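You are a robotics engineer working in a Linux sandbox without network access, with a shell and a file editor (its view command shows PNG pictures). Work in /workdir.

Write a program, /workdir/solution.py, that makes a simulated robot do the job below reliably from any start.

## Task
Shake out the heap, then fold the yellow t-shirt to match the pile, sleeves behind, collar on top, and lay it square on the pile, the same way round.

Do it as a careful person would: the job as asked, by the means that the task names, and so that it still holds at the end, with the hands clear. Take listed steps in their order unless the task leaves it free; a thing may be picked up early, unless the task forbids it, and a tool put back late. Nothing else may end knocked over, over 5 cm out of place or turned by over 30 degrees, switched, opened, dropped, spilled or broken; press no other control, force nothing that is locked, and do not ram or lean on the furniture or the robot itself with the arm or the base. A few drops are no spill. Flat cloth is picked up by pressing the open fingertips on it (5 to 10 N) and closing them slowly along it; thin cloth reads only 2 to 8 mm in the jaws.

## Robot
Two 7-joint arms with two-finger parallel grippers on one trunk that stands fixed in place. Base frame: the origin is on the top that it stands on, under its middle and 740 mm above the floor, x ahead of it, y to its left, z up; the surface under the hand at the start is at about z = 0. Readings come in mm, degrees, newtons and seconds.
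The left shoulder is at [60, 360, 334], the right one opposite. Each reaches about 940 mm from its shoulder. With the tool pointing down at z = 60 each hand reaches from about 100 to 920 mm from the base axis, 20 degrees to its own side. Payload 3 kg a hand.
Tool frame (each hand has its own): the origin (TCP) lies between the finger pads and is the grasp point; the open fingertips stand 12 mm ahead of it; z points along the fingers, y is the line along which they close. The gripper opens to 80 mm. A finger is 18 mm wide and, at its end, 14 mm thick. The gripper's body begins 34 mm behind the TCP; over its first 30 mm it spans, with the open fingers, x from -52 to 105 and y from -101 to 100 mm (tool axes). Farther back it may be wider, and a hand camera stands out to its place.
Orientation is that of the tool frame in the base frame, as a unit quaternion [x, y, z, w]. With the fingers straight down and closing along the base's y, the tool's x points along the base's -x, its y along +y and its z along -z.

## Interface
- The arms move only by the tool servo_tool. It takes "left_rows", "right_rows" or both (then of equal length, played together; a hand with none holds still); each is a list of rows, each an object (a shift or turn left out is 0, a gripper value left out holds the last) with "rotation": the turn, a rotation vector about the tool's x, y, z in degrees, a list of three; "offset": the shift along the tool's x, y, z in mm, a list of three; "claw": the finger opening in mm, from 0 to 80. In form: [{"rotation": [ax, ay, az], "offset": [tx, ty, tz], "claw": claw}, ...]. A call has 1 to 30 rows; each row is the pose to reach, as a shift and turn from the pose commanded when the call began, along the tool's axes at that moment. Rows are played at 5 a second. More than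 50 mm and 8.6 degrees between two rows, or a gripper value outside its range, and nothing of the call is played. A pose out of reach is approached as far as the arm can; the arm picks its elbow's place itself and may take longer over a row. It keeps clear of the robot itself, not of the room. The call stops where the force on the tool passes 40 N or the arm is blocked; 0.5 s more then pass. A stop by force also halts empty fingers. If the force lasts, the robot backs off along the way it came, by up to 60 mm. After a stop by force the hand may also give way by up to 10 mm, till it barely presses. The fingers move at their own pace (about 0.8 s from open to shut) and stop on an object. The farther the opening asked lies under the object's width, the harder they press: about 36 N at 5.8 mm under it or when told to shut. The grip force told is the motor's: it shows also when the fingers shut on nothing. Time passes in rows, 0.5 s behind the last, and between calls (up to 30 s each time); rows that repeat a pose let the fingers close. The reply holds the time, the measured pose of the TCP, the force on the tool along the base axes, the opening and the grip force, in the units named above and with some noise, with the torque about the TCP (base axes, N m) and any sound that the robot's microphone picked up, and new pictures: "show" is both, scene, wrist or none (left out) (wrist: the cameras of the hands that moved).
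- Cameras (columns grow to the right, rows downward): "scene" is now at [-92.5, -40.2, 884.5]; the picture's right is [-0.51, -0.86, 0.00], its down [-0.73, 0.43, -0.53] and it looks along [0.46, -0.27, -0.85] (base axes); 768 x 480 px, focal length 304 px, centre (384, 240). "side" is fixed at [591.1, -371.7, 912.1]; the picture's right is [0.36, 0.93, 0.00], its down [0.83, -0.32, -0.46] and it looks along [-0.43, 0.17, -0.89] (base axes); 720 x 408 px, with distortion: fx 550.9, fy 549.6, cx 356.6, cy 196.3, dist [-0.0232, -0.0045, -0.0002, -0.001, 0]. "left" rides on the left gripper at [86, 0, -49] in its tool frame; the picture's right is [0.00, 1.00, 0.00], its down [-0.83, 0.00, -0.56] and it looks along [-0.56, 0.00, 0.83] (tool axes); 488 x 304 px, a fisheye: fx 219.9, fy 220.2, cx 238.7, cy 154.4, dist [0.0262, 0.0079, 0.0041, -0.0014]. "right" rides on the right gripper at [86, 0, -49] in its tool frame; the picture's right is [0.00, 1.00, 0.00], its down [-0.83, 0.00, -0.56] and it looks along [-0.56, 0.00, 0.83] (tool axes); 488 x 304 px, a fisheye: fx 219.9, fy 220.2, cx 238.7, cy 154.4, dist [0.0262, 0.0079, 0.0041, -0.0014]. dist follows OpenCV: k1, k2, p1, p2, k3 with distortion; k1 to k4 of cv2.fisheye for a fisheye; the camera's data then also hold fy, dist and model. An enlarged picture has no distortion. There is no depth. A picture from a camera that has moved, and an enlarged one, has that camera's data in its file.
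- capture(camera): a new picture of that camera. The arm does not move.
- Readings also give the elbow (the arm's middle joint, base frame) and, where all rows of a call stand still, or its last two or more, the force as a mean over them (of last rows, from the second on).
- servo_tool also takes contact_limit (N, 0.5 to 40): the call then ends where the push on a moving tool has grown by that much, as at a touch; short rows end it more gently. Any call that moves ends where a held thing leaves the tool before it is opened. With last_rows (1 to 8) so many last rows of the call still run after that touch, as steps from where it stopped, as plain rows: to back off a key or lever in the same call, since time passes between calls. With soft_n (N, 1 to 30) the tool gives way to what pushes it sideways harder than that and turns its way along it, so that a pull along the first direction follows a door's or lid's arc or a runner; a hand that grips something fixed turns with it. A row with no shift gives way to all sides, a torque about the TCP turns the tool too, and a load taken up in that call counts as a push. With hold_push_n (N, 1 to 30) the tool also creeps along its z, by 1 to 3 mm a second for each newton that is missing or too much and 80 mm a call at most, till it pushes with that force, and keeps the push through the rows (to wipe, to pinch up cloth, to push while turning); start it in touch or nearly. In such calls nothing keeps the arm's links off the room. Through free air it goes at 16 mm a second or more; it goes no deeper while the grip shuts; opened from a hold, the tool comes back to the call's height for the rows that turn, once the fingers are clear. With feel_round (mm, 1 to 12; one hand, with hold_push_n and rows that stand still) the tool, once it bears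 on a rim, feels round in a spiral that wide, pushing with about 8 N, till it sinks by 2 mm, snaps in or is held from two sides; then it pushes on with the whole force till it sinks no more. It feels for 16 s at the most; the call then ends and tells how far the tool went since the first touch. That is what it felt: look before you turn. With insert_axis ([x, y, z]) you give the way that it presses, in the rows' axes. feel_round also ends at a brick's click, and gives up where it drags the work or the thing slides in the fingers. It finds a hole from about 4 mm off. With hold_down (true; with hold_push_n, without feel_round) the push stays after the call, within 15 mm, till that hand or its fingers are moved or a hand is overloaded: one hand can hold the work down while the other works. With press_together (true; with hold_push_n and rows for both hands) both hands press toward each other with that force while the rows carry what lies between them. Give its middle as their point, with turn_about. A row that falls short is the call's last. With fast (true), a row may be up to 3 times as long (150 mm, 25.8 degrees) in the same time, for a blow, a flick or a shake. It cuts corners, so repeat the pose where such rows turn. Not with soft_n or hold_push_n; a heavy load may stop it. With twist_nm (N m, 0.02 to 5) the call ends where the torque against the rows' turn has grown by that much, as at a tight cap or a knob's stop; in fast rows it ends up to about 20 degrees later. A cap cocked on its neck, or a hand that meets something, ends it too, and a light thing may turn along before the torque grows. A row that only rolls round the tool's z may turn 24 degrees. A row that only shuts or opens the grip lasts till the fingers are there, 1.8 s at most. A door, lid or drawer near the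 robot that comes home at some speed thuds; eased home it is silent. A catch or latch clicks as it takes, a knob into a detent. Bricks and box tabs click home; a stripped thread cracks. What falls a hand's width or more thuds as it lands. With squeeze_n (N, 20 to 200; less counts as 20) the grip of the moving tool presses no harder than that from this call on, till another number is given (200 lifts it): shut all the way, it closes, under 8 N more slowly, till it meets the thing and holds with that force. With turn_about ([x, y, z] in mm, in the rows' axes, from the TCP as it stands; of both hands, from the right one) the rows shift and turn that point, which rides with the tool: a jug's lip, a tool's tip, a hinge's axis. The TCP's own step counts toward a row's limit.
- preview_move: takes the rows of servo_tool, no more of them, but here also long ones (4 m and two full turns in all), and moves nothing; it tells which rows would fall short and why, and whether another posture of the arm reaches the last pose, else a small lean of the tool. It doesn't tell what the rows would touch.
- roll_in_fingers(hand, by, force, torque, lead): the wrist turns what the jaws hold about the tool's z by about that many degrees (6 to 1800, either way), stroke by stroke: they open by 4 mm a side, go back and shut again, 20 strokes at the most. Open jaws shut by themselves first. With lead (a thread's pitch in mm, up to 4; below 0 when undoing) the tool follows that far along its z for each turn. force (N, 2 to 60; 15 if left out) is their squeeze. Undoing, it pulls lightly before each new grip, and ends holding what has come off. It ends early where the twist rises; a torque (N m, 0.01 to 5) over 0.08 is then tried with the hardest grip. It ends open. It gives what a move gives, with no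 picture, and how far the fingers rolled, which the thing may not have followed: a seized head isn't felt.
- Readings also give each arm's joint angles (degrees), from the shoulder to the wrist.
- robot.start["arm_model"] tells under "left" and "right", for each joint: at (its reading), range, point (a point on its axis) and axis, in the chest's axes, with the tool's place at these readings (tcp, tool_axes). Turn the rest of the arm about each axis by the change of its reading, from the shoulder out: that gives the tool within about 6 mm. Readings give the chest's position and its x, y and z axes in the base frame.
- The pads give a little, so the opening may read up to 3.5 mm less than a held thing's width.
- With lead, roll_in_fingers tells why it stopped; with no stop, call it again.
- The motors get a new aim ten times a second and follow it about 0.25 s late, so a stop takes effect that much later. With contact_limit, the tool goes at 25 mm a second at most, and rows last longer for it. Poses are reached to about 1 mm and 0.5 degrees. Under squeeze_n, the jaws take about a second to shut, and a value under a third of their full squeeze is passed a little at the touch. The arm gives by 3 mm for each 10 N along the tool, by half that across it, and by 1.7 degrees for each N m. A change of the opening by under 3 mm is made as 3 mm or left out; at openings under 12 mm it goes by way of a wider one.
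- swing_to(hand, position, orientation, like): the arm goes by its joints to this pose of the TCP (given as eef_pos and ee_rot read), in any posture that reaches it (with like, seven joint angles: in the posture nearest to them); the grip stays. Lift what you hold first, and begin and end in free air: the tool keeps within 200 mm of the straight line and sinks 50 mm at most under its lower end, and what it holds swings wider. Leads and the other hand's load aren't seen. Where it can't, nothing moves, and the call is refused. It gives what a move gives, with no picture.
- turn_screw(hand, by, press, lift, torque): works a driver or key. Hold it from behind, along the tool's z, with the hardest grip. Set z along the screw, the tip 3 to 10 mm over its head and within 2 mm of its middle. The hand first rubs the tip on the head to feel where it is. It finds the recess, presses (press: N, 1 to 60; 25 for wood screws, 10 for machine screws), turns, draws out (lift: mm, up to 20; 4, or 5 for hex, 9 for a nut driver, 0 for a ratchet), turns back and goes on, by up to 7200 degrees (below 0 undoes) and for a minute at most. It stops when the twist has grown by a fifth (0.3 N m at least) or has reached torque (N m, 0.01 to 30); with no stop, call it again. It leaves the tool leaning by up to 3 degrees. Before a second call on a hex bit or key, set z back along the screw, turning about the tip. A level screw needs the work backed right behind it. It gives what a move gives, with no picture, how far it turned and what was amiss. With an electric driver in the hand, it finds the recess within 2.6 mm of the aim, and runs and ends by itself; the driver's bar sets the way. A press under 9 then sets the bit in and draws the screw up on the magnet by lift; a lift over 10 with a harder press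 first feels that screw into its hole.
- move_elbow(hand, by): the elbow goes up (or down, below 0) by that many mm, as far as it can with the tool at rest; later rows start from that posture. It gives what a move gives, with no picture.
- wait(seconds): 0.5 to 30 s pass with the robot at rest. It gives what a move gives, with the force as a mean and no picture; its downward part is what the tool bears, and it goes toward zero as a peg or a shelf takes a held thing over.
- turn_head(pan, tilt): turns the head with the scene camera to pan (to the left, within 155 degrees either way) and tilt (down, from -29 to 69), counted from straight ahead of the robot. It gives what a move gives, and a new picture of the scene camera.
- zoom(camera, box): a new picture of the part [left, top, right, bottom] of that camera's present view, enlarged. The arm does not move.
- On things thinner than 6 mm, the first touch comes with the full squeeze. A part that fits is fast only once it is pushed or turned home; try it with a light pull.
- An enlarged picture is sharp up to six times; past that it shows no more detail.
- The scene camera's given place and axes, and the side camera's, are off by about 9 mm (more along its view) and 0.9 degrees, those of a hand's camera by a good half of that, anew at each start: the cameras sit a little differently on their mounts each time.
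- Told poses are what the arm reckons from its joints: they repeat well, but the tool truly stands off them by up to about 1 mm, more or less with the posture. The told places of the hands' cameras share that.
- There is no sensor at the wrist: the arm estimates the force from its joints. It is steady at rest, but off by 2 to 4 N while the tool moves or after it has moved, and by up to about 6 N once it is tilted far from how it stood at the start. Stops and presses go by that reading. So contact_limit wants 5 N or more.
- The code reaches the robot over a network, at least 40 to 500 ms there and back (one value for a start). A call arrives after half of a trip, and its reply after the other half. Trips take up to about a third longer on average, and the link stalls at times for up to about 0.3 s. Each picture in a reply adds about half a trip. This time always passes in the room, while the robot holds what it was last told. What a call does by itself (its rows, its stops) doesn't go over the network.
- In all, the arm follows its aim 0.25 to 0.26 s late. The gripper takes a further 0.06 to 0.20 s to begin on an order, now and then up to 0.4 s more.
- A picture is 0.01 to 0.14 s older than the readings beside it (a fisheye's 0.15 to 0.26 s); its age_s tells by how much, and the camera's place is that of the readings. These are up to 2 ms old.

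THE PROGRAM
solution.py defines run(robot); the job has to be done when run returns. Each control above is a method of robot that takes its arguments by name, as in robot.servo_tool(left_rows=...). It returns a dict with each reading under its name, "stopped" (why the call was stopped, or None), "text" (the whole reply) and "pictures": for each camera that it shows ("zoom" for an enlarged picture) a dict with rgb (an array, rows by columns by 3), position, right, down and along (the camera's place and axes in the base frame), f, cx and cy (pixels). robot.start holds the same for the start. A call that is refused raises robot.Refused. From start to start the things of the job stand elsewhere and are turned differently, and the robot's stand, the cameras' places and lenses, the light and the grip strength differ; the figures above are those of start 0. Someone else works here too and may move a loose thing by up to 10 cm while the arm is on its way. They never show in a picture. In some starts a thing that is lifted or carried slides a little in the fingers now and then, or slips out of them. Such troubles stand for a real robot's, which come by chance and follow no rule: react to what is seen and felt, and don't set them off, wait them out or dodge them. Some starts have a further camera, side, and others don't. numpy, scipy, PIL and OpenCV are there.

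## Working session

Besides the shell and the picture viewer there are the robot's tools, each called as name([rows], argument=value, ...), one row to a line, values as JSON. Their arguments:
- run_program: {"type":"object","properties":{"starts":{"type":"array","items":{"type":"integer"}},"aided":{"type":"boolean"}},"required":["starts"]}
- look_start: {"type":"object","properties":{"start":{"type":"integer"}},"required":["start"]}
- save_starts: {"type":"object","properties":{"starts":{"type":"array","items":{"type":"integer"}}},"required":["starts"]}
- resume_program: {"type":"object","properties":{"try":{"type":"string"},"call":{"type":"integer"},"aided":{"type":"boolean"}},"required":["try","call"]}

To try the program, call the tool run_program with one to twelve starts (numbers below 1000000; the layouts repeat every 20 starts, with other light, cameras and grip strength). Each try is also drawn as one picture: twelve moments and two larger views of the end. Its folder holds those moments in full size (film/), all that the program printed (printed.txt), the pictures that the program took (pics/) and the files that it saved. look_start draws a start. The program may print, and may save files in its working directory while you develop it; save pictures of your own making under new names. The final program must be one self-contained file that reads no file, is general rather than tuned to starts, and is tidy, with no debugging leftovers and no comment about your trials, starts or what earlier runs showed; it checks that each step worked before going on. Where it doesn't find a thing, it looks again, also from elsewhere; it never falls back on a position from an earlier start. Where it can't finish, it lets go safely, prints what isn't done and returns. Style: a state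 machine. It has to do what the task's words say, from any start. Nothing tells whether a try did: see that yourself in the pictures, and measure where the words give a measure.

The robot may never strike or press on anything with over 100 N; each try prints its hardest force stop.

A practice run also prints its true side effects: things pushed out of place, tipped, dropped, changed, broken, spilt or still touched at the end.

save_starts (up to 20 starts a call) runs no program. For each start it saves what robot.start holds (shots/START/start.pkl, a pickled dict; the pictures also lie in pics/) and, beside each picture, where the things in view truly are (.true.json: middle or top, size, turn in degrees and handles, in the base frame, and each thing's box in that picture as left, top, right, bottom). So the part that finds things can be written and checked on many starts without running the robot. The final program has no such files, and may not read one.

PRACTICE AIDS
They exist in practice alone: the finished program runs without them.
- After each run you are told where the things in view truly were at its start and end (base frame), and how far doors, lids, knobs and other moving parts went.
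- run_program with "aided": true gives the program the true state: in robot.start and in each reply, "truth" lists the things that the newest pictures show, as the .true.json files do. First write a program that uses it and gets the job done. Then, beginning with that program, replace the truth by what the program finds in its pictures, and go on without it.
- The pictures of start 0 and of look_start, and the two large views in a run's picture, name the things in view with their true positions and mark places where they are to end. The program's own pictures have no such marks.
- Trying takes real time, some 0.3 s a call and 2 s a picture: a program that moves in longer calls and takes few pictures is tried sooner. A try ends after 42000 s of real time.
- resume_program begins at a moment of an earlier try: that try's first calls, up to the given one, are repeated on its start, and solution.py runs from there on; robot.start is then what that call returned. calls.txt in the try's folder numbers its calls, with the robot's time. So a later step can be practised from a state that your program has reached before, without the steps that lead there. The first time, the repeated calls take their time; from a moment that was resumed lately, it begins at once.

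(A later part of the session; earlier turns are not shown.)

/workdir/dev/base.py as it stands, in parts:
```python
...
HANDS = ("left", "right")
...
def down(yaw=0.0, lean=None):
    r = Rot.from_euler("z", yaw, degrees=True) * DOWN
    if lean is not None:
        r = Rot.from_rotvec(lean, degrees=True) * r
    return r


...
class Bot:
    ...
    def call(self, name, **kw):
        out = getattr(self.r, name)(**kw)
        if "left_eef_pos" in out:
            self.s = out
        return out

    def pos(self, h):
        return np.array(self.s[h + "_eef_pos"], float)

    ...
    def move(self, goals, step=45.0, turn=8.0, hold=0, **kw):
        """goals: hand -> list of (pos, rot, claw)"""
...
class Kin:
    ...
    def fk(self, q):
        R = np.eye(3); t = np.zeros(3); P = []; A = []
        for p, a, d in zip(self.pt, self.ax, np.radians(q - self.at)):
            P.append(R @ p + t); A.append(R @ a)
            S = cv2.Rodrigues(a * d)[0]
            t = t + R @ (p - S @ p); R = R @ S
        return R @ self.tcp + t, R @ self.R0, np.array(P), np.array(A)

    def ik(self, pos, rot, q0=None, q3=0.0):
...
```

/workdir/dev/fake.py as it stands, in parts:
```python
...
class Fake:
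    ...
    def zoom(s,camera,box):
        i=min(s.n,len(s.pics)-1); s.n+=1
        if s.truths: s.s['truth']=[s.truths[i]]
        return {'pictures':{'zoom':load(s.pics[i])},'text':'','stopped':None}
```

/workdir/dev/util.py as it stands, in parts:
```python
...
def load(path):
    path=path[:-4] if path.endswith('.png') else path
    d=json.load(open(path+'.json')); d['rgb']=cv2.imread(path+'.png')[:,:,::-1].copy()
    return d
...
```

View /workdir/pics/t.png

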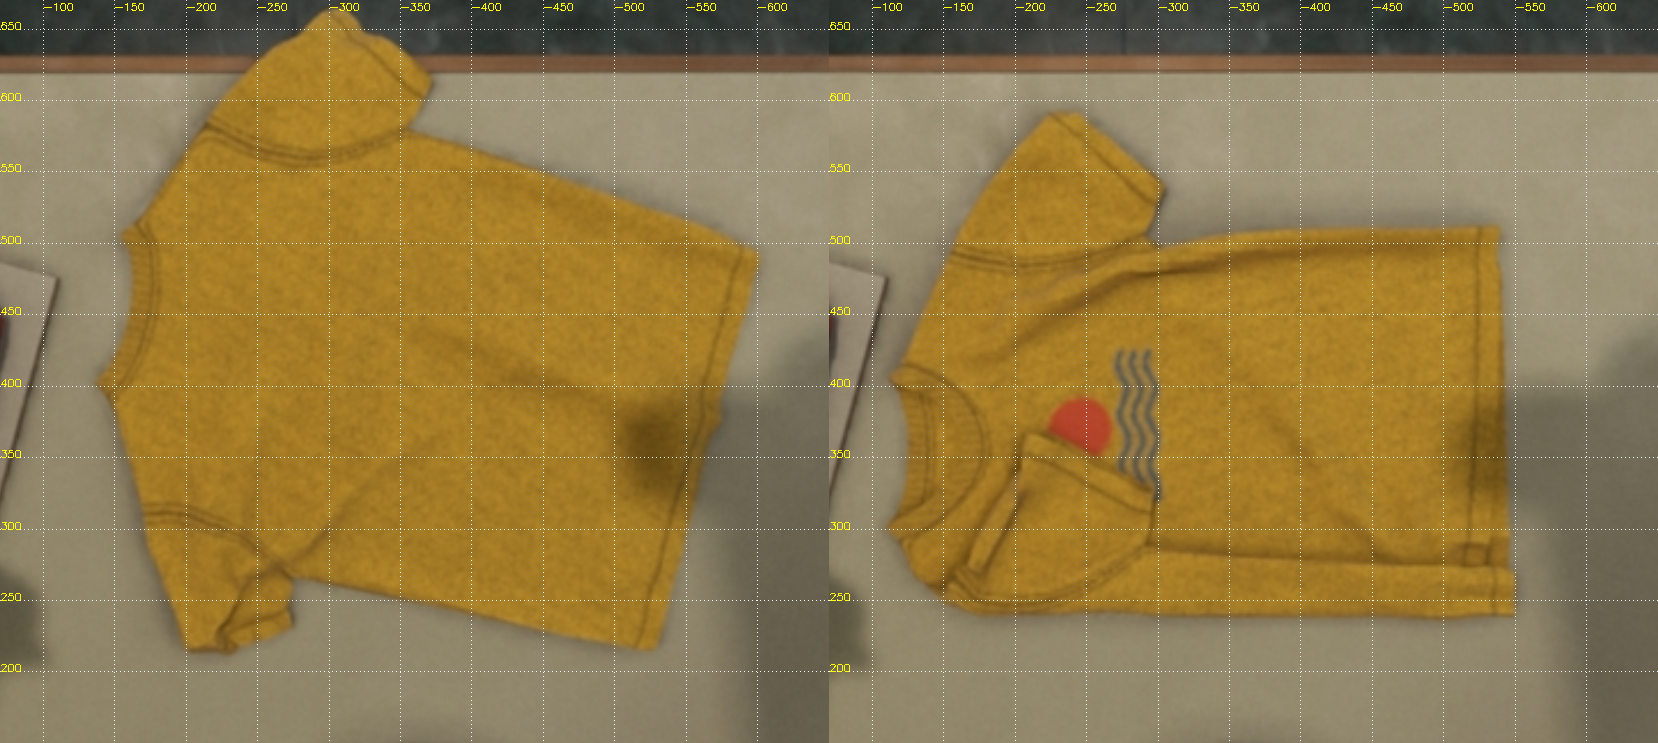

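```bash
cd /workdir
cat > dev/e6.py <<'E'

import time, json
BASE = {"left": np.array([60., 360]), "right": np.array([60., -360])}
def run(robot):
    b = Bot(robot)
    K = {h: Kin(robot.start["arm_model"][h], np.array(robot.start["chest position"])) for h in HANDS}
    log = open("log.txt", "w")
    def say(*a): print(*a, file=log, flush=True)
    ri = lambda v: [int(round(x)) for x in v]
    def rep(tag, goal):
        s = b.s
        err = {h: np.linalg.norm(b.pos(h) - goal[h][0]) for h in goal}
        say("%-8s" % tag, " | ".join("%s p%s e%.0f q%s el%s" % (h[0], ri(b.pos(h)), err[h], ri(s[h + "_joint angles"]), ri(s[h + "_elbow"])) for h in goal), (s["stopped"] or "")[:90])
        if max(err.values()) > 6 and not s["stopped"]: say("     TEXT", s["text"][:260].replace("\n", " "))
        return max(err.values()) < 8
    def swing(h, p, r, tag="swing", q3=0):
        q = K[h].ik(np.array(p, float), r, q3=q3)
        try:
            b.call("swing_to", hand=h, position=list(map(float, p)), orientation=r.as_quat().tolist(), **({} if q is None else {"like": q.tolist()}))
        except robot.Refused as e:
            say("   REFUSED", h, ri(p), str(e)[:200]); return False
        return rep(tag + ("" if q is not None else "?"), {h: (np.array(p, float),)})
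    def go(tag, goal, **k):
        b.move(goal, step=48, **k); return rep(tag, goal)
    def lookpose(cam, yaw, tilt=34):
        r = Rot.from_euler("z", yaw, degrees=True) * down(0, [0, tilt, 0])
        return np.array(cam, float) - r.apply([86, 0, -49]), r
    def park():
        swing("left", [430, 150, 330], down(-20), "park"); swing("right", *lookpose([446, -370, 649], 0), "park")
    def two(pl, pr, z, vl=0, yaws=None, lr=0):
        pl, pr = np.array(pl, float), np.array(pr, float); d = pl - pr
        phi = np.degrees(np.arctan2(d[1], d[0])) - 90; phi = (phi + 180) % 360 - 180
        n = np.array([d[1], -d[0], 0]) / np.linalg.norm(d)
        yl, yr = yaws or (-90, 90)
        return {"left": (np.r_[pl, z], down(yl + phi, -n * vl), None), "right": (np.r_[pr, z], down(yr + phi, n * vl), None)}
    def seq(name, *gs):
        say("==", name)
        ok = all(swing(h, *gs[0][h][:2]) for h in ("right", "left"))
        for i, g in enumerate(gs[1:]):
            if not ok: break
            ok = go(str(i + 1), g)
        if b.pos("left")[2] < 130:
            b.move({h: (b.pos(h) + [0, 0, 90],) for h in HANDS})
        park()
    var = robot.start["pictures"]["scene"]["f"]
    park()
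    for cam, yaw, tilt in (([446, -370, 649], 0, 34), ([446, -370, 600], 90, 34), ([446, -370, 600], -90, 34), ([446, -300, 400], 0, 34), ([500, -250, 500], 170, 34), ([430, -100, 450], 0, 34)):
        swing("right", *lookpose(cam, yaw, tilt), "cal"); b.call("wait", seconds=0.5)
        b.call("zoom", camera="right", box=[130, 30, 350, 230])
    swing("left", [430, 380, 330], down(0), "aside")
    for cam, yaw in (([420, 90, 430], 0), ([420, 90, 430], 60)):
        swing("right", *lookpose(cam, yaw), "pile"); b.call("wait", seconds=0.5)
        b.call("zoom", camera="right", box=[130, 30, 350, 230])
    swing("right", *lookpose([446, -370, 649], 0)); park()
    P = lambda x, y, z, D, **k: two((x, y + D / 2), (x, y - D / 2), z, **k)
    seq("diag lay", P(450, -360, 440, 490), P(600, -360, 390, 490), P(400, -360, 200, 490), P(300, -360, 90, 490), P(250, -360, 40, 490), P(215, -360, 24, 490), P(215, -360, 124, 490))
    seq("line lay", P(450, -335, 440, 350), P(600, -335, 380, 350), P(400, -335, 200, 350), P(300, -335, 90, 350), P(260, -335, 40, 350), P(235, -335, 24, 350), P(235, -335, 124, 350))
    seq("S lay", P(465, -335, 130, 365), P(430, -335, 400, 365), P(400, -335, 335, 365), P(300, -335, 235, 365), P(255, -335, 190, 365), P(350, -335, 150, 365), P(445, -335, 24, 365), P(445, -335, 124, 365))
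    seq("pick diag R", two((430, -260), (235, -580), 130), two((430, -260), (235, -580), 100), two((440, -220), (300, -560), 200), P(450, -335, 440, 370))
    seq("pick diag L", two((235, -130), (430, -440), 130), two((235, -130), (430, -440), 100), two((300, -140), (440, -480), 200), P(450, -335, 440, 370))
    seq("pick TT", two((225, -120), (490, -480), 130), two((225, -120), (490, -480), 20), two((300, -130), (470, -540), 200), P(450, -360, 440, 450))
    def onpile(c, yaw, s, z, D=140, **k):
        a = math.radians(yaw - 90); u = np.array([math.cos(a), math.sin(a)]); v = np.array([-u[1], u[0]])
        m = np.array(c) + s * u
        return two(m + v * D / 2, m - v * D / 2, z, **k)
    for c, yaw in (((370, 58), 60), ((383, 138), 114), ((444, 94), 87)):
        for vl in (0, 8):
            seq("e %s %s v%d" % (c, yaw, vl), two((420, -150), (280, -150), 130, vl=vl), two((420, -150), (280, -150), 20, vl=vl), two((420, -230), (280, -230), 250, vl=vl), two((420, -250), (280, -250), 470, vl=vl), two((440, -50), (340, -150), 490, vl=vl),
                onpile(c, yaw, -90, 470, vl=vl), onpile(c, yaw, 115, 270, vl=vl), onpile(c, yaw, -95, 95, vl=vl), onpile(c, yaw, -95, 190, vl=vl))
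    seq("S lay angled", P(465, -335, 130, 365), P(450, -335, 400, 365), two((550, -207), (368, -523), 335), two((425, -135), (243, -451), 190), two((590, -230), (408, -546), 24), two((590, -230), (408, -546), 124))
    for vl in (0, 8, 14):
        seq("b v%d" % vl, two((360, -300), (480, -370), 130, vl=vl), two((360, -300), (480, -370), 95, vl=vl), two((360, -300), (480, -370), 320, vl=vl), two((380, -60), (440, -186), 330, vl=vl),
            onpile((400, 100), 90, -115, 290, vl=vl), onpile((400, 100), 90, 110, 85, vl=vl), onpile((400, 100), 90, 110, 180, vl=vl))
    for vl in (0, 8):
        seq("b+ v%d" % vl, two((420, -345), (280, -345), 130, vl=vl), two((420, -345), (280, -345), 95, vl=vl), two((420, -300), (280, -300), 320, vl=vl))
E
cat dev/base.py dev/e6.py > solution.py; python3 -c "
import sys; sys.path.insert(0,'dev'); import os; os.chdir('/tmp')
sys.path.insert(0,'/workdir/dev'); sys.path.insert(0,'/workdir')
import solution, fake, glob
f=fake.Fake(sorted(glob.glob('/workdir/runs/006_start2/pics/*zoom.png')))
solution.run(f)" | awk '{print $1,$2}' | sort | uniq -c; grep -c . /tmp/log.txt; python3 -c "import cv2; print(cv2.__version__, hasattr(cv2,'SIFT_create'))"
```

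```text
     37 ELBOW right
     12 IK? left
     84 IK? right
207
4.12.0 True
```

```bash
cd /workdir; cat > /tmp/map.py <<'E'
import sys,pickle; sys.path.insert(0,'/workdir/dev')
from base import *
s=pickle.load(open('/workdir/shots/0/start.pkl','rb'))
K=Kin(s['arm_model']['right'],np.array(s['chest position']))
print('right arm, tool vertical: q2/q4/elbow radial, by r (cols) and z (rows)')
rs=[220,240,260,280,300,330,360,400]
print('     ',rs)
for z in (20,60,100,150,200,250,300,350,400,470,550):
    o=[]
    for r in rs:
        q=K.ik(np.array([60+r,-360,z],float),down(0))
        o.append('     --     ' if q is None else '%4d/%3d/%4d'%(q[1],q[3],K.fk(q)[2][3][0]-60))
    print('%3d'%z,' '.join(o))
print(K.rng.tolist())
E
python3 /tmp/map.py
```

```text
right arm, tool vertical: q2/q4/elbow radial, by r (cols) and z (rows)
      [220, 240, 260, 280, 300, 330, 360, 400]
 20      --           --           --           --        15/169/ 163   16/164/ 169   18/159/ 177   20/153/ 189
 60      --           --           --           --           --         6/167/ 116    8/162/ 130   12/155/ 149
100      --           --           --           --           --        -3/168/  60    0/163/  81    4/156/ 107
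150      --           --           --           --           --       -15/168/  -7  -10/163/  21   -4/156/  56
200      --           --           --           --       -32/171/-100  -25/166/ -62  -19/161/ -29  -12/154/  11
250      --           --           --       -45/171/-168  -40/168/-141  -33/163/-103  -26/158/ -68  -18/152/ -24
300      --       -61/170/-237  -55/168/-213  -50/165/-189  -45/163/-165  -38/159/-129  -31/154/ -95  -23/148/ -51
350  -67/165/-259  -62/163/-240  -57/161/-220  -52/159/-199  -47/157/-177  -40/153/-144  -34/149/-111  -26/143/ -68
400  -65/157/-254  -61/156/-237  -56/154/-219  -52/152/-200  -48/150/-180  -42/146/-150  -36/142/-119  -28/137/ -78
470  -62/146/-241  -58/144/-225  -54/143/-209  -50/141/-192  -47/139/-175  -41/136/-147  -36/132/-119  -28/127/ -80
550  -56/131/-217  -53/130/-203  -49/128/-188  -46/126/-172  -43/125/-156  -38/122/-130  -33/118/-104  -26/113/ -67
[[-164.0, 164.0], [-99.0, 99.0], [-164.0, 164.0], [6.0, 174.0], [-164.0, 164.0], [-33.0, 179.0], [-209.0, 119.0]]
```

```bash
cd /workdir; python3 - <<'E'
s=open('dev/e6.py').read()
s=s.replace('''        return {"left": (np.r_[pl, z], down(yl + phi, -n * vl), None), "right": (np.r_[pr, z], down(yr + phi, n * vl), None)}''',
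'''        v = pr - BASE["right"]; r = np.linalg.norm(v)
        th = 0 if np.linalg.norm(d) < 200 else np.degrees(np.arcsin(np.clip((np.interp(z, [20, 200], [305, 345]) - r) / 207, 0, np.interp(z, [20, 100], [0.27, 0.55]))))
        return {"left": (np.r_[pl, z], down(yl + phi, -n * vl), None), "right": (np.r_[pr, z], down(yr + phi, n * vl + th * np.array([-v[1], v[0], 0]) / r), None)}''')
a=s.index('    seq("diag lay"'); b=s.index('    def onpile')
s=s[:a]+'''    seq("diag lay", P(450, -350, 440, 490), P(590, -350, 390, 490), P(400, -350, 170, 490), P(330, -350, 90, 490), P(270, -350, 24, 490), P(270, -350, 124, 490))
    seq("line lay", P(450, -385, 440, 350), P(590, -385, 380, 350), P(400, -385, 200, 350), P(300, -385, 90, 350), P(250, -385, 24, 350), P(250, -385, 124, 350))
    seq("S lay", P(475, -385, 130, 365), P(430, -335, 400, 365), P(400, -335, 335, 365), P(300, -335, 235, 365), P(265, -335, 190, 365), P(350, -335, 150, 365), P(455, -335, 24, 365), P(455, -335, 124, 365))
    seq("pick diag R", two((480, -260), (280, -565), 130), two((480, -260), (280, -565), 20), two((470, -220), (340, -560), 200), P(450, -385, 440, 370))
    seq("pick diag L", two((280, -130), (480, -440), 130), two((280, -130), (480, -440), 20), two((340, -160), (470, -500), 200), P(450, -385, 440, 370))
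    seq("pick TT", two((280, -130), (545, -480), 130), two((280, -130), (545, -480), 20), two((340, -130), (500, -540), 200), P(450, -360, 440, 450))
'''+s[b:]
s=s.replace('two((420, -150), (280, -150), 130, vl=vl), two((420, -150), (280, -150), 20, vl=vl), two((420, -230), (280, -230), 250, vl=vl), two((420, -250), (280, -250), 470, vl=vl), two((440, -50), (340, -150), 490, vl=vl),',
 'two((430, -150), (290, -150), 130, vl=vl), two((430, -150), (290, -150), 20, vl=vl), two((470, -170), (330, -170), 250, vl=vl), two((490, -170), (350, -170), 470, vl=vl), two((440, -20), (340, -120), 490, vl=vl),')
s=s.replace('two((550, -207), (368, -523), 335), two((425, -135), (243, -451), 190)','two((550, -227), (368, -543), 335), two((425, -155), (243, -471), 190)').replace('two((590, -230), (408, -546), 24), two((590, -230), (408, -546), 124)','two((590, -250), (408, -566), 24), two((590, -250), (408, -566), 124)')
s=s.replace('two((360, -300), (480, -370), 320, vl=vl)','two((380, -280), (500, -350), 320, vl=vl)')
a=s.index('    for vl in (0, 8):\n        seq("b+'); s=s[:a]
open('dev/e6.py','w').write(s)
E
cat dev/base.py dev/e6.py > solution.py; python3 -c "
import sys; import os; os.chdir('/tmp')
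sys.path.insert(0,'/workdir/dev'); sys.path.insert(0,'/workdir')
import solution, fake, glob
f=fake.Fake(sorted(glob.glob('/workdir/runs/006_start2/pics/*zoom.png')))
solution.run(f)" | sort | uniq -c | head -50
```

```text
      1    IK? left [ 590. -210.  380.]
      1    IK? left [ 590. -250.   24.]
      1    IK? left [ 590. -250.   57.]
      1    IK? left [ 590. -250.   91.]
      1    IK? left [ 590. -250.  124.]
      1    IK? left [ 590. -250.  169.]
      1    IK? left [ 590. -250.  214.]
      2    IK? left [268. 163.  95.]
      2    IK? left [268. 163. 142.]
      2    IK? left [268. 163. 190.]
      2    IK? left [300. 178. 124.]
      1    IK? left [332. 192. 153.]
      3    IK? right [ 290. -150.   20.]
      3    IK? right [ 290. -150.   93.]
      3    IK? right [ 306. -158.  112.]
      3    IK? right [ 314. -162.  158.]
```

run_program(starts=[2,7,9,14], aided=true)

```text
start 2: the program ran to its end; ended at 358 s after 155 calls; force stops 0; side effects: none; picture: runs/007_start2/film.png
truly, at the start (base frame, mm): yellow t-shirt middle [351.0, -322.0, 32.0], its own corners (two of the hem, then the upper outer ends) [[355.0, -401.0, 1.0], [347.0, -329.0, 1.0], [449.0, -273.0, 1.0], [274.0, -377.0, 1.0]], the middle of its top edge [373.0, -238.0, 5.0], 21% lying open; folded teal t-shirt middle [369.0, 38.0, 39.0], turned 76.0 degrees; folded red t-shirt middle [359.0, 38.0, 18.0], turned 73.0 degrees; clothes board middle [363.0, 35.0, 4.0], turned 75.0 degrees
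truly, at the end (base frame, mm): yellow t-shirt middle [351.0, -322.0, 31.0], its own corners (two of the hem, then the upper outer ends) [[355.0, -401.0, 1.0], [347.0, -329.0, 1.0], [449.0, -273.0, 1.0], [274.0, -377.0, 1.0]], the middle of its top edge [373.0, -238.0, 5.0], 21% lying open; folded teal t-shirt middle [369.0, 38.0, 39.0], turned 76.0 degrees; folded red t-shirt middle [359.0, 38.0, 18.0], turned 73.0 degrees; clothes board middle [363.0, 35.0, 4.0], turned 75.0 degrees
stopped: stopped in row 9 (left hand): the arm was blocked (upper arm on something outside); the commanded pose is now the measured one

start 7: the program ran to its end; ended at 370 s after 155 calls; force stops 0; side effects: pressed on wally- with the arm or base; picture: runs/007_start7/film.png
truly, at the start (base frame, mm): yellow t-shirt middle [347.0, -325.0, 35.0], its own corners (two of the hem, then the upper outer ends) [[303.0, -318.0, 1.0], [353.0, -298.0, 2.0], [463.0, -316.0, 1.0], [307.0, -383.0, 1.0]], the middle of its top edge [377.0, -326.0, 56.0], 18% lying open; folded teal t-shirt middle [383.0, 138.0, 39.0], turned 114.0 degrees; folded red t-shirt middle [376.0, 131.0, 18.0], turned 111.0 degrees; clothes board middle [381.0, 132.0, 4.0], turned 112.0 degrees
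truly, at the end (base frame, mm): yellow t-shirt middle [347.0, -325.0, 33.0], its own corners (two of the hem, then the upper outer ends) [[303.0, -318.0, 1.0], [353.0, -298.0, 2.0], [463.0, -316.0, 1.0], [307.0, -383.0, 1.0]], the middle of its top edge [381.0, -325.0, 53.0], 18% lying open; folded teal t-shirt middle [383.0, 138.0, 39.0], turned 114.0 degrees; folded red t-shirt middle [376.0, 131.0, 18.0], turned 111.0 degrees; clothes board middle [381.0, 132.0, 4.0], turned 112.0 degrees
stopped: stopped in row 4 (left hand): the arm was blocked (arm near the other arm); the commanded pose is now the measured one
stopped: stopped in row 9 (left hand): the arm was blocked; the commanded pose is now the measured one

start 9: the program ran to its end; ended at 373 s after 155 calls; force stops 0; side effects: none; picture: runs/007_start9/film.png
truly, at the start (base frame, mm): yellow t-shirt middle [347.0, -325.0, 35.0], its own corners (two of the hem, then the upper outer ends) [[303.0, -318.0, 1.0], [353.0, -298.0, 2.0], [463.0, -316.0, 1.0], [307.0, -383.0, 1.0]], the middle of its top edge [377.0, -326.0, 56.0], 18% lying open; folded teal t-shirt middle [370.0, 58.0, 39.0], turned 60.0 degrees; folded red t-shirt middle [361.0, 55.0, 18.0], turned 57.0 degrees; clothes board middle [363.0, 57.0, 4.0], turned 59.0 degrees
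truly, at the end (base frame, mm): yellow t-shirt middle [347.0, -326.0, 33.0], its own corners (two of the hem, then the upper outer ends) [[303.0, -318.0, 1.0], [353.0, -298.0, 2.0], [463.0, -316.0, 1.0], [307.0, -383.0, 1.0]], the middle of its top edge [381.0, -326.0, 52.0], 18% lying open; folded teal t-shirt middle [370.0, 58.0, 39.0], turned 60.0 degrees; folded red t-shirt middle [361.0, 55.0, 18.0], turned 57.0 degrees; clothes board middle [363.0, 57.0, 4.0], turned 59.0 degrees
stopped: stopped in row 9 (left hand): the arm was blocked (upper arm on something outside); the commanded pose is now the measured one

start 14: the program ran to its end; ended at 390 s after 155 calls; force stops 0; side effects: none; picture: runs/007_start14/film.png
truly, at the start (base frame, mm): yellow t-shirt middle [373.0, -325.0, 35.0], its own corners (two of the hem, then the upper outer ends) [[417.0, -332.0, 1.0], [367.0, -352.0, 2.0], [257.0, -334.0, 1.0], [413.0, -267.0, 1.0]], the middle of its top edge [343.0, -324.0, 56.0], 18% lying open; folded teal t-shirt middle [432.0, 44.0, 39.0], turned 103.0 degrees; folded red t-shirt middle [421.0, 32.0, 18.0], turned 100.0 degrees; clothes board middle [427.0, 39.0, 4.0], turned 102.0 degrees
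truly, at the end (base frame, mm): yellow t-shirt middle [373.0, -324.0, 34.0], its own corners (two of the hem, then the upper outer ends) [[417.0, -332.0, 1.0], [367.0, -352.0, 2.0], [257.0, -334.0, 1.0], [413.0, -267.0, 1.0]], the middle of its top edge [338.0, -325.0, 50.0], 18% lying open; folded teal t-shirt middle [432.0, 44.0, 39.0], turned 103.0 degrees; folded red t-shirt middle [421.0, 32.0, 18.0], turned 100.0 degrees; clothes board middle [427.0, 39.0, 4.0], turned 102.0 degrees
stopped: stopped in row 9 (left hand): the arm was blocked (upper arm on something outside); the commanded pose is now the measured one
```

```bash
cd /workdir; grep -v "^park" runs/007_start7/log.txt | sed -E 's/, /,/g' | cut -c1-230 | awk '/^== e .*v8/{skip=1} /^==/{if($0!~/v8/||$0~/== b/)skip=0} !skip'
```

```text
cal      r p[490,-370,560] e0 q[3,4,-4,78,-1,132,-2] el[165,-361,643] 
cal      r p[446,-326,511] e0 q[21,-26,1,121,-31,97,-69] el[1,-381,655] 
cal      r p[446,-414,511] e1 q[-25,-24,0,120,31,99,66] el[11,-337,656] 
cal      r p[490,-300,311] e1 q[2,3,4,116,4,95,6] el[159,-350,645] 
cal      r p[456,-242,412] e0 q[22,-42,-1,155,-27,40,-133] el[-77,-416,625] 
cal      r p[474,-100,362] e1 q[23,8,3,103,14,100,25] el[174,-307,636] 
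aside    l p[430,380,330] e0 q[-3,-32,0,150,0,62,-3] el[-35,356,646] 
pile     r p[464,90,341] e0 q[40,27,1,79,21,100,40] el[226,-220,578] 
   REFUSED right [442,128,341] it found no way there; nothing moved
swing    r p[490,-369,560] e1 q[2,4,-4,77,0,132,-2] el[165,-361,643] 
== diag lay
swing    r p[450,-595,440] e0 q[-29,-19,-2,123,0,76,-121] el[36,-350,660] 
swing    l p[450,-105,440] e1 q[48,8,2,92,0,79,-40] el[142,264,635] 
1        l p[590,-105,392] e2 q[41,29,0,69,0,82,-49] el[229,211,571] | r p[589,-595,390] e1 q[-25,3,1,106,0,71,-114] el[152,-401,645] 
2        l p[401,-106,170] e1 q[51,17,3,121,-1,41,-36] el[166,223,611] | r p[401,-596,169] e2 q[-29,-6,-6,153,-2,32,-124] el[101,-392,657] 
3        l p[330,-105,90] e0 q[56,22,4,130,-3,28,-28] el[165,196,596] | r p[330,-595,90] e1 q[-32,2,-9,164,0,14,-131] el[130,-419,648] 
4        l p[270,-106,24] e1 q[61,29,4,133,-6,18,-20] el[164,160,570] | r p[270,-594,24] e1 q[-47,15,3,167,16,-2,-150] el[172,-475,619] 
5        l p[271,-105,124] e1 q[58,14,7,136,-3,30,-22] el[134,221,620] | r p[270,-595,124] e0 q[-37,-12,-13,169,-6,26,-134] el[61,-383,660] 
== line lay
swing    r p[449,-560,440] e1 q[-27,-22,0,126,0,76,-117] el[21,-341,658] 
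swing    l p[451,-210,440] e1 q[54,27,2,65,-1,88,-34] el[185,183,578] 
1        l p[559,-209,392] e34 q[48,54,2,26,-1,100,-41] el[261,132,453] | r p[590,-560,379] e1 q[-23,2,3,110,0,69,-111] el[145,-393,648] 
     TEXT time_s: 74.2 left_eef_pos: [558.6,-209.3,392.2] left_ee_rot: [0.709,0.705,-0.002,0.001] left_ft_force: [-0.9,2.5,0.4] left_torque: [-0.02,-0.14,-0.16] left_grip_width: 80.1 left_grasp_force: 0.1 left_joint angles: [48.2,
== S lay
swing    r p[475,-568,130] e0 q[-27,7,1,145,0,28,-116] el[169,-415,637] 
swing    l p[475,-202,130] e1 q[52,40,2,91,-1,50,-36] el[221,149,524] 
1        l p[429,-152,400] e1 q[50,13,4,92,-1,75,-35] el[151,240,624] | r p[429,-517,400] e1 q[-24,-28,1,137,0,71,-113] el[-10,-327,651] 
2        l p[400,-153,336] e1 q[51,12,6,103,-1,65,-33] el[143,243,627] | r p[401,-517,335] e1 q[-25,-31,0,149,0,62,-116] el[-22,-321,648] 
3        l p[300,-152,235] e0 q[56,10,10,122,-2,49,-23] el[124,242,632] | r p[299,-518,235] e1 q[-28,-30,-6,161,-3,65,-120] el[-18,-328,649] 
4        l p[265,-153,190] e0 q[57,12,11,126,-3,42,-20] el[125,229,626] | r p[266,-517,189] e1 q[-29,-23,-9,163,-4,64,-124] el[12,-348,657] 
5        l p[349,-154,150] e1 q[56,21,5,119,-3,40,-28] el[162,198,598] | r p[350,-517,151] e1 q[-26,-16,-3,168,-1,29,-118] el[52,-361,661] 
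6        l p[455,-154,24] e1 q[49,44,3,102,-4,34,-35] el[238,146,505] | r p[455,-518,23] e1 q[-21,22,-1,149,0,9,-111] el[241,-431,596] 
7        l p[456,-151,124] e2 q[49,32,3,106,-3,42,-36] el[212,177,558] | r p[455,-518,125] e1 q[-22,3,0,152,0,24,-112] el[152,-397,645] 
== pick diag R
swing    r p[280,-565,130] e0 q[-42,-14,-2,169,-1,33,-99] el[63,-365,661] 
swing    l p[480,-260,130] e0 q[55,50,2,73,-2,57,-67] el[228,119,476] 
1        l p[480,-260,20] e1 q[54,61,2,70,-3,49,-66] el[242,102,416] | r p[280,-565,20] e0 q[-43,15,1,169,5,-3,-103] el[180,-469,618] 
2        l p[469,-221,201] e1 q[55,36,0,85,0,58,-56] el[206,153,540] | r p[340,-560,201] e1 q[-38,-23,2,164,2,39,-106] el[25,-329,657] 
3        l p[450,-200,440] e0 q[56,24,-1,69,0,86,-35] el[176,191,588] | r p[450,-569,440] e1 q[-31,-21,2,125,1,76,-119] el[29,-338,658] 
== pick diag L
swing    r p[480,-440,130] e1 q[-19,2,8,152,-1,26,-133] el[154,-380,646] 
swing    l p[279,-130,130] e1 q[64,17,2,130,-1,33,10] el[132,206,613] 
1        l p[280,-130,20] e1 q[64,32,2,127,-3,21,10] el[163,146,558] | r p[480,-439,20] e1 q[-16,23,4,148,-8,9,-127] el[252,-410,593] 
2        l p[340,-159,200] e1 q[56,16,6,118,-2,46,-6] el[147,216,614] | r p[470,-500,200] e1 q[-25,-7,6,149,1,38,-131] el[103,-370,658] 
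3        l p[451,-200,439] e1 q[52,25,4,69,-2,87,-34] el[182,194,587] | r p[450,-570,440] e1 q[-29,-21,0,125,0,76,-119] el[27,-341,658] 
== pick TT
swing    r p[545,-480,130] e0 q[-17,12,3,138,-1,31,-140] el[201,-399,626] 
swing    l p[279,-130,130] e1 q[64,17,1,130,-1,33,13] el[131,206,613] 
1        l p[281,-129,20] e2 q[64,32,1,128,-2,20,14] el[162,145,558] | r p[545,-480,20] e1 q[-15,29,1,135,-1,16,-140] el[277,-416,572] 
2        l p[340,-132,200] e2 q[55,13,5,123,-2,44,-7] el[139,233,624] | r p[501,-540,200] e1 q[-19,0,-3,141,0,40,-134] el[135,-390,651] 
3        l p[450,-136,440] e1 q[47,13,5,86,-2,82,-37] el[157,244,624] | r p[449,-583,441] e2 q[-23,-21,-6,124,-2,76,-118] el[25,-354,659] 
== e (370,58) 60 v0
swing?   r p[290,-150,130] e0 q[-6,-23,60,170,44,30,13] el[-20,-280,641] 
swing?   l p[430,-149,130] e1 q[-6,65,74,104,-69,69,-89] el[363,310,445] 
1        l p[429,-151,19] e1 q[0,73,64,101,-76,62,-87] el[373,288,392] | r p[290,-151,20] e1 q[-56,-40,121,158,92,33,-20] el[-15,-127,550] 
2        l p[471,-169,251] e1 q[-4,69,88,91,-69,88,-94] el[361,298,443] | r p[329,-169,250] e1 q[-19,-54,56,160,47,67,-1] el[-136,-220,555] 
3        l p[476,-170,330] e141 q[0,78,105,83,-80,106,-94] el[365,278,418] | r p[336,-169,326] e144 q[-20,-57,47,152,39,77,0] el[-142,-224,552] stopped in row 4 (left hand): the arm was blocked (arm near the other arm); the comman
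== e (383,138) 114 v0
swing?   r p[290,-150,130] e0 q[-6,-23,60,169,44,30,13] el[-18,-281,641] 
swing?   l p[430,-150,131] e1 q[-5,65,73,104,-68,69,-89] el[363,309,446] 
1        l p[431,-150,20] e1 q[-1,73,64,101,-76,62,-87] el[374,289,392] | r p[291,-150,20] e1 q[-55,-39,121,158,92,32,-20] el[-15,-128,551] 
2        l p[470,-171,249] e1 q[-3,74,92,90,-74,92,-92] el[367,295,423] | r p[330,-171,250] e1 q[-19,-54,56,160,47,67,-2] el[-133,-220,557] 
3        l p[482,-170,382] e89 q[5,78,111,75,-83,113,-96] el[355,256,429] | r p[340,-170,360] e111 q[52,-41,-16,151,-11,70,44] el[-13,-491,624] 
     TEXT time_s: 223.3 left_eef_pos: [481.8,-170.0,381.6] left_ee_rot: [1.0,-0.002,-0.002,-0.001] left_ft_force: [0.3,1.7,-0.4] left_torque: [-0.18,-0.1,-0.1] left_grip_width: 80.1 left_grasp_force: 0.0 left_joint angles: [5.2,77
== e (444,94) 87 v0
swing?   r p[291,-150,130] e1 q[-5,-23,60,169,44,30,13] el[-17,-281,641] 
swing?   l p[430,-151,130] e1 q[-8,82,85,103,-83,83,-86] el[382,324,373] 
1        l p[430,-150,20] e1 q[-4,82,71,101,-86,70,-85] el[382,307,352] | r p[290,-150,20] e1 q[-56,-39,122,158,92,32,-20] el[-11,-129,553] 
2        l p[470,-170,250] e1 q[-3,73,91,90,-73,91,-93] el[367,296,427] | r p[330,-170,250] e0 q[-19,-54,56,160,46,67,-1] el[-133,-221,558] 
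3        l p[482,-170,371] e99 q[5,81,113,77,-86,114,-95] el[359,256,414] | r p[341,-170,371] e100 q[53,-41,-16,149,-11,71,44] el[-12,-493,624] 
     TEXT time_s: 272.9 left_eef_pos: [481.9,-169.7,371.1] left_ee_rot: [1.0,0.001,-0.001,0.001] left_ft_force: [-1.7,2.1,-0.9] left_torque: [-0.13,-0.1,-0.11] left_grip_width: 80.1 left_grasp_force: 0.0 left_joint angles: [5.3,81
== S lay angled
swing    r p[466,-518,130] e1 q[-15,4,-6,150,1,26,-112] el[156,-395,644] 
swing    l p[464,-152,130] e1 q[50,32,2,104,-1,44,-37] el[211,175,557] 
1        l p[450,-152,400] e1 q[49,15,4,88,-1,77,-37] el[162,233,617] | r p[450,-518,400] e1 q[-20,-25,-2,134,-1,71,-111] el[5,-343,656] 
2        l p[550,-228,335] e1 q[47,48,7,46,-5,87,-68] el[251,141,483] | r p[368,-543,334] e1 q[-29,-34,-1,151,-1,63,-90] el[-36,-308,642] 
3        l p[425,-155,189] e1 q[48,24,7,108,-4,48,-63] el[187,203,591] | r p[244,-471,189] e1 q[-30,-24,-1,165,0,72,-91] el[14,-335,656] 
4        l p[583,-247,31] e11 q[48,82,5,28,-5,70,-70] el[272,115,295] | r p[409,-565,24] e1 q[-30,20,0,152,3,7,-93] el[222,-453,602] 
     TEXT time_s: 325.8 left_eef_pos: [582.7,-247.2,31.4] left_ee_rot: [0.866,0.501,0.001,0.0] left_ft_force: [-0.5,1.2,-1.2] left_torque: [0.12,-0.17,-0.06] left_grip_width: 80.1 left_grasp_force: 0.1 left_joint angles: [47.8,82.
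== b v0
swing    r p[480,-370,130] e1 q[-13,2,12,152,-1,26,-150] el[152,-364,647] 
   REFUSED left [360,-300,130] it found no way there; nothing moved
== b v8
swing    r p[481,-370,130] e1 q[-13,4,10,148,5,36,-157] el[163,-368,644] 
   REFUSED left [360,-300,130] it found no way there; nothing moved
== b v14
swing    r p[481,-370,130] e1 q[-4,6,1,144,9,44,-161] el[174,-367,640] 
swing    l p[360,-300,129] e1 q[66,40,0,94,-14,36,47] el[167,116,523] 
1        l p[360,-300,96] e1 q[66,44,0,93,-15,33,48] el[171,106,507] | r p[480,-370,95] e1 q[-4,11,1,144,10,38,-161] el[201,-368,629] 
2        l p[378,-280,293] e27 q[63,25,3,92,-12,51,41] el[152,172,584] | r p[499,-350,320] e1 q[-3,-11,2,131,7,72,-154] el[82,-359,660] 
     TEXT time_s: 363.3 left_eef_pos: [377.8,-280.5,293.1] left_ee_rot: [0.259,0.958,-0.033,0.118] left_ft_force: [0.3,1.3,-0.2] left_torque: [-0.08,0.01,-0.33] left_grip_width: 80.1 left_grasp_force: 0.1 left_joint angles: [62.9,
```

```bash
cd /workdir
grep -A9 "== e (370, 58) 60 v8" runs/007_start7/log.txt | sed -E 's/, /,/g' | cut -c1-250; ls runs/007_start2/pics | grep -i zoom; cat runs/007_start2/pics/*zoom.json | head -c 700; python3 - <<'E'
import cv2,glob,numpy as np
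z=sorted(glob.glob('runs/007_start2/pics/*zoom.png'))
ims=[cv2.imread(p) for p in z]; ims.append(np.zeros_like(ims[0]))
cv2.imwrite('pics/t.png',np.vstack([np.hstack(ims[:4]),np.hstack(ims[4:8])]))
E
```

```text
== e (370,58) 60 v8
swing?   r p[290,-150,129] e1 q[-4,-25,66,172,50,21,13] el[-37,-277,635] 
swing?   l p[430,-150,129] e1 q[13,42,45,104,-28,53,-110] el[294,247,532] 
1        l p[430,-150,21] e1 q[18,53,37,101,-34,44,-108] el[320,221,474] | r p[290,-151,20] e1 q[-115,-19,165,170,7,-13,44] el[156,-208,607] 
2        l p[470,-170,250] e1 q[13,38,48,89,-22,70,-115] el[278,245,549] | r p[330,-170,250] e0 q[-4,-49,47,166,38,51,9] el[-137,-287,584] 
3        l p[491,-169,470] e1 q[25,40,48,49,-22,104,-119] el[257,201,540] | r p[352,-170,470] e2 q[-11,-52,30,137,22,83,10] el[-135,-281,584] 
4        l p[440,-20,490] e1 q[-11,-7,50,100,13,85,-98] el[88,301,654] | r p[340,-119,490] e1 q[3,-45,25,133,21,82,-24] el[-112,-334,610] 
5        l p[327,164,470] e0 q[-8,-48,26,135,26,93,-109] el[-117,300,602] | r p[258,41,471] e2 q[9,-37,42,125,27,78,-18] el[-87,-327,624] 
6        l p[506,61,270] e1 q[-19,3,51,126,6,52,-92] el[147,322,646] | r p[434,-59,270] e2 q[-4,-14,42,142,18,42,-35] el[49,-304,656] 
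7        l p[323,167,95] e1 q[-8,-4,49,167,38,17,-116] el[100,303,653] | r p[254,43,95] e2 q[18,15,39,150,-40,14,34] el[180,-266,623] 
006_zoom.json
006_zoom.png
009_zoom.json
009_zoom.png
013_zoom.json
013_zoom.png
016_zoom.json
016_zoom.png
020_zoom.json
020_zoom.png
024_zoom.json
024_zoom.png
029_zoom.json
029_zoom.png
032_zoom.json
032_zoom.png
{"position": [444.5, -370.3, 649.0], "right": [-0.0012, 1.0, -0.0013], "down": [1.0, 0.0012, 0.0083], "along": [0.0083, -0.0012, -1.0], "f": 401.8, "cx": 240.4, "cy": 303.9, "age_s": 0.228}{"position": [446.0, -370.5, 599.5], "right": [-1.0, 0.0007, 0.0008], "down": [0.0007, 1.0, 0.006], "along": [-0.0008, 0.006, -1.0], "f": 401.8, "cx": 240.4, "cy": 303.9, "age_s": 0.222}{"position": [445.7, -369.9, 599.7], "right": [1.0, -0.0006, -0.0046], "down": [-0.0006, -1.0, 0.0043], "along": [-0.0046, -0.0043, -1.0], "f": 401.8, "cx": 240.4, "cy": 303.9, "age_s": 0.237}{"position": [445.5, -300.4, 400.3], "right": [-0.0019, 1.0, -0.0002], "down": [1.0, 0.0019, 0.0053], "along": [0.0053, -0.0001, -1.0
```

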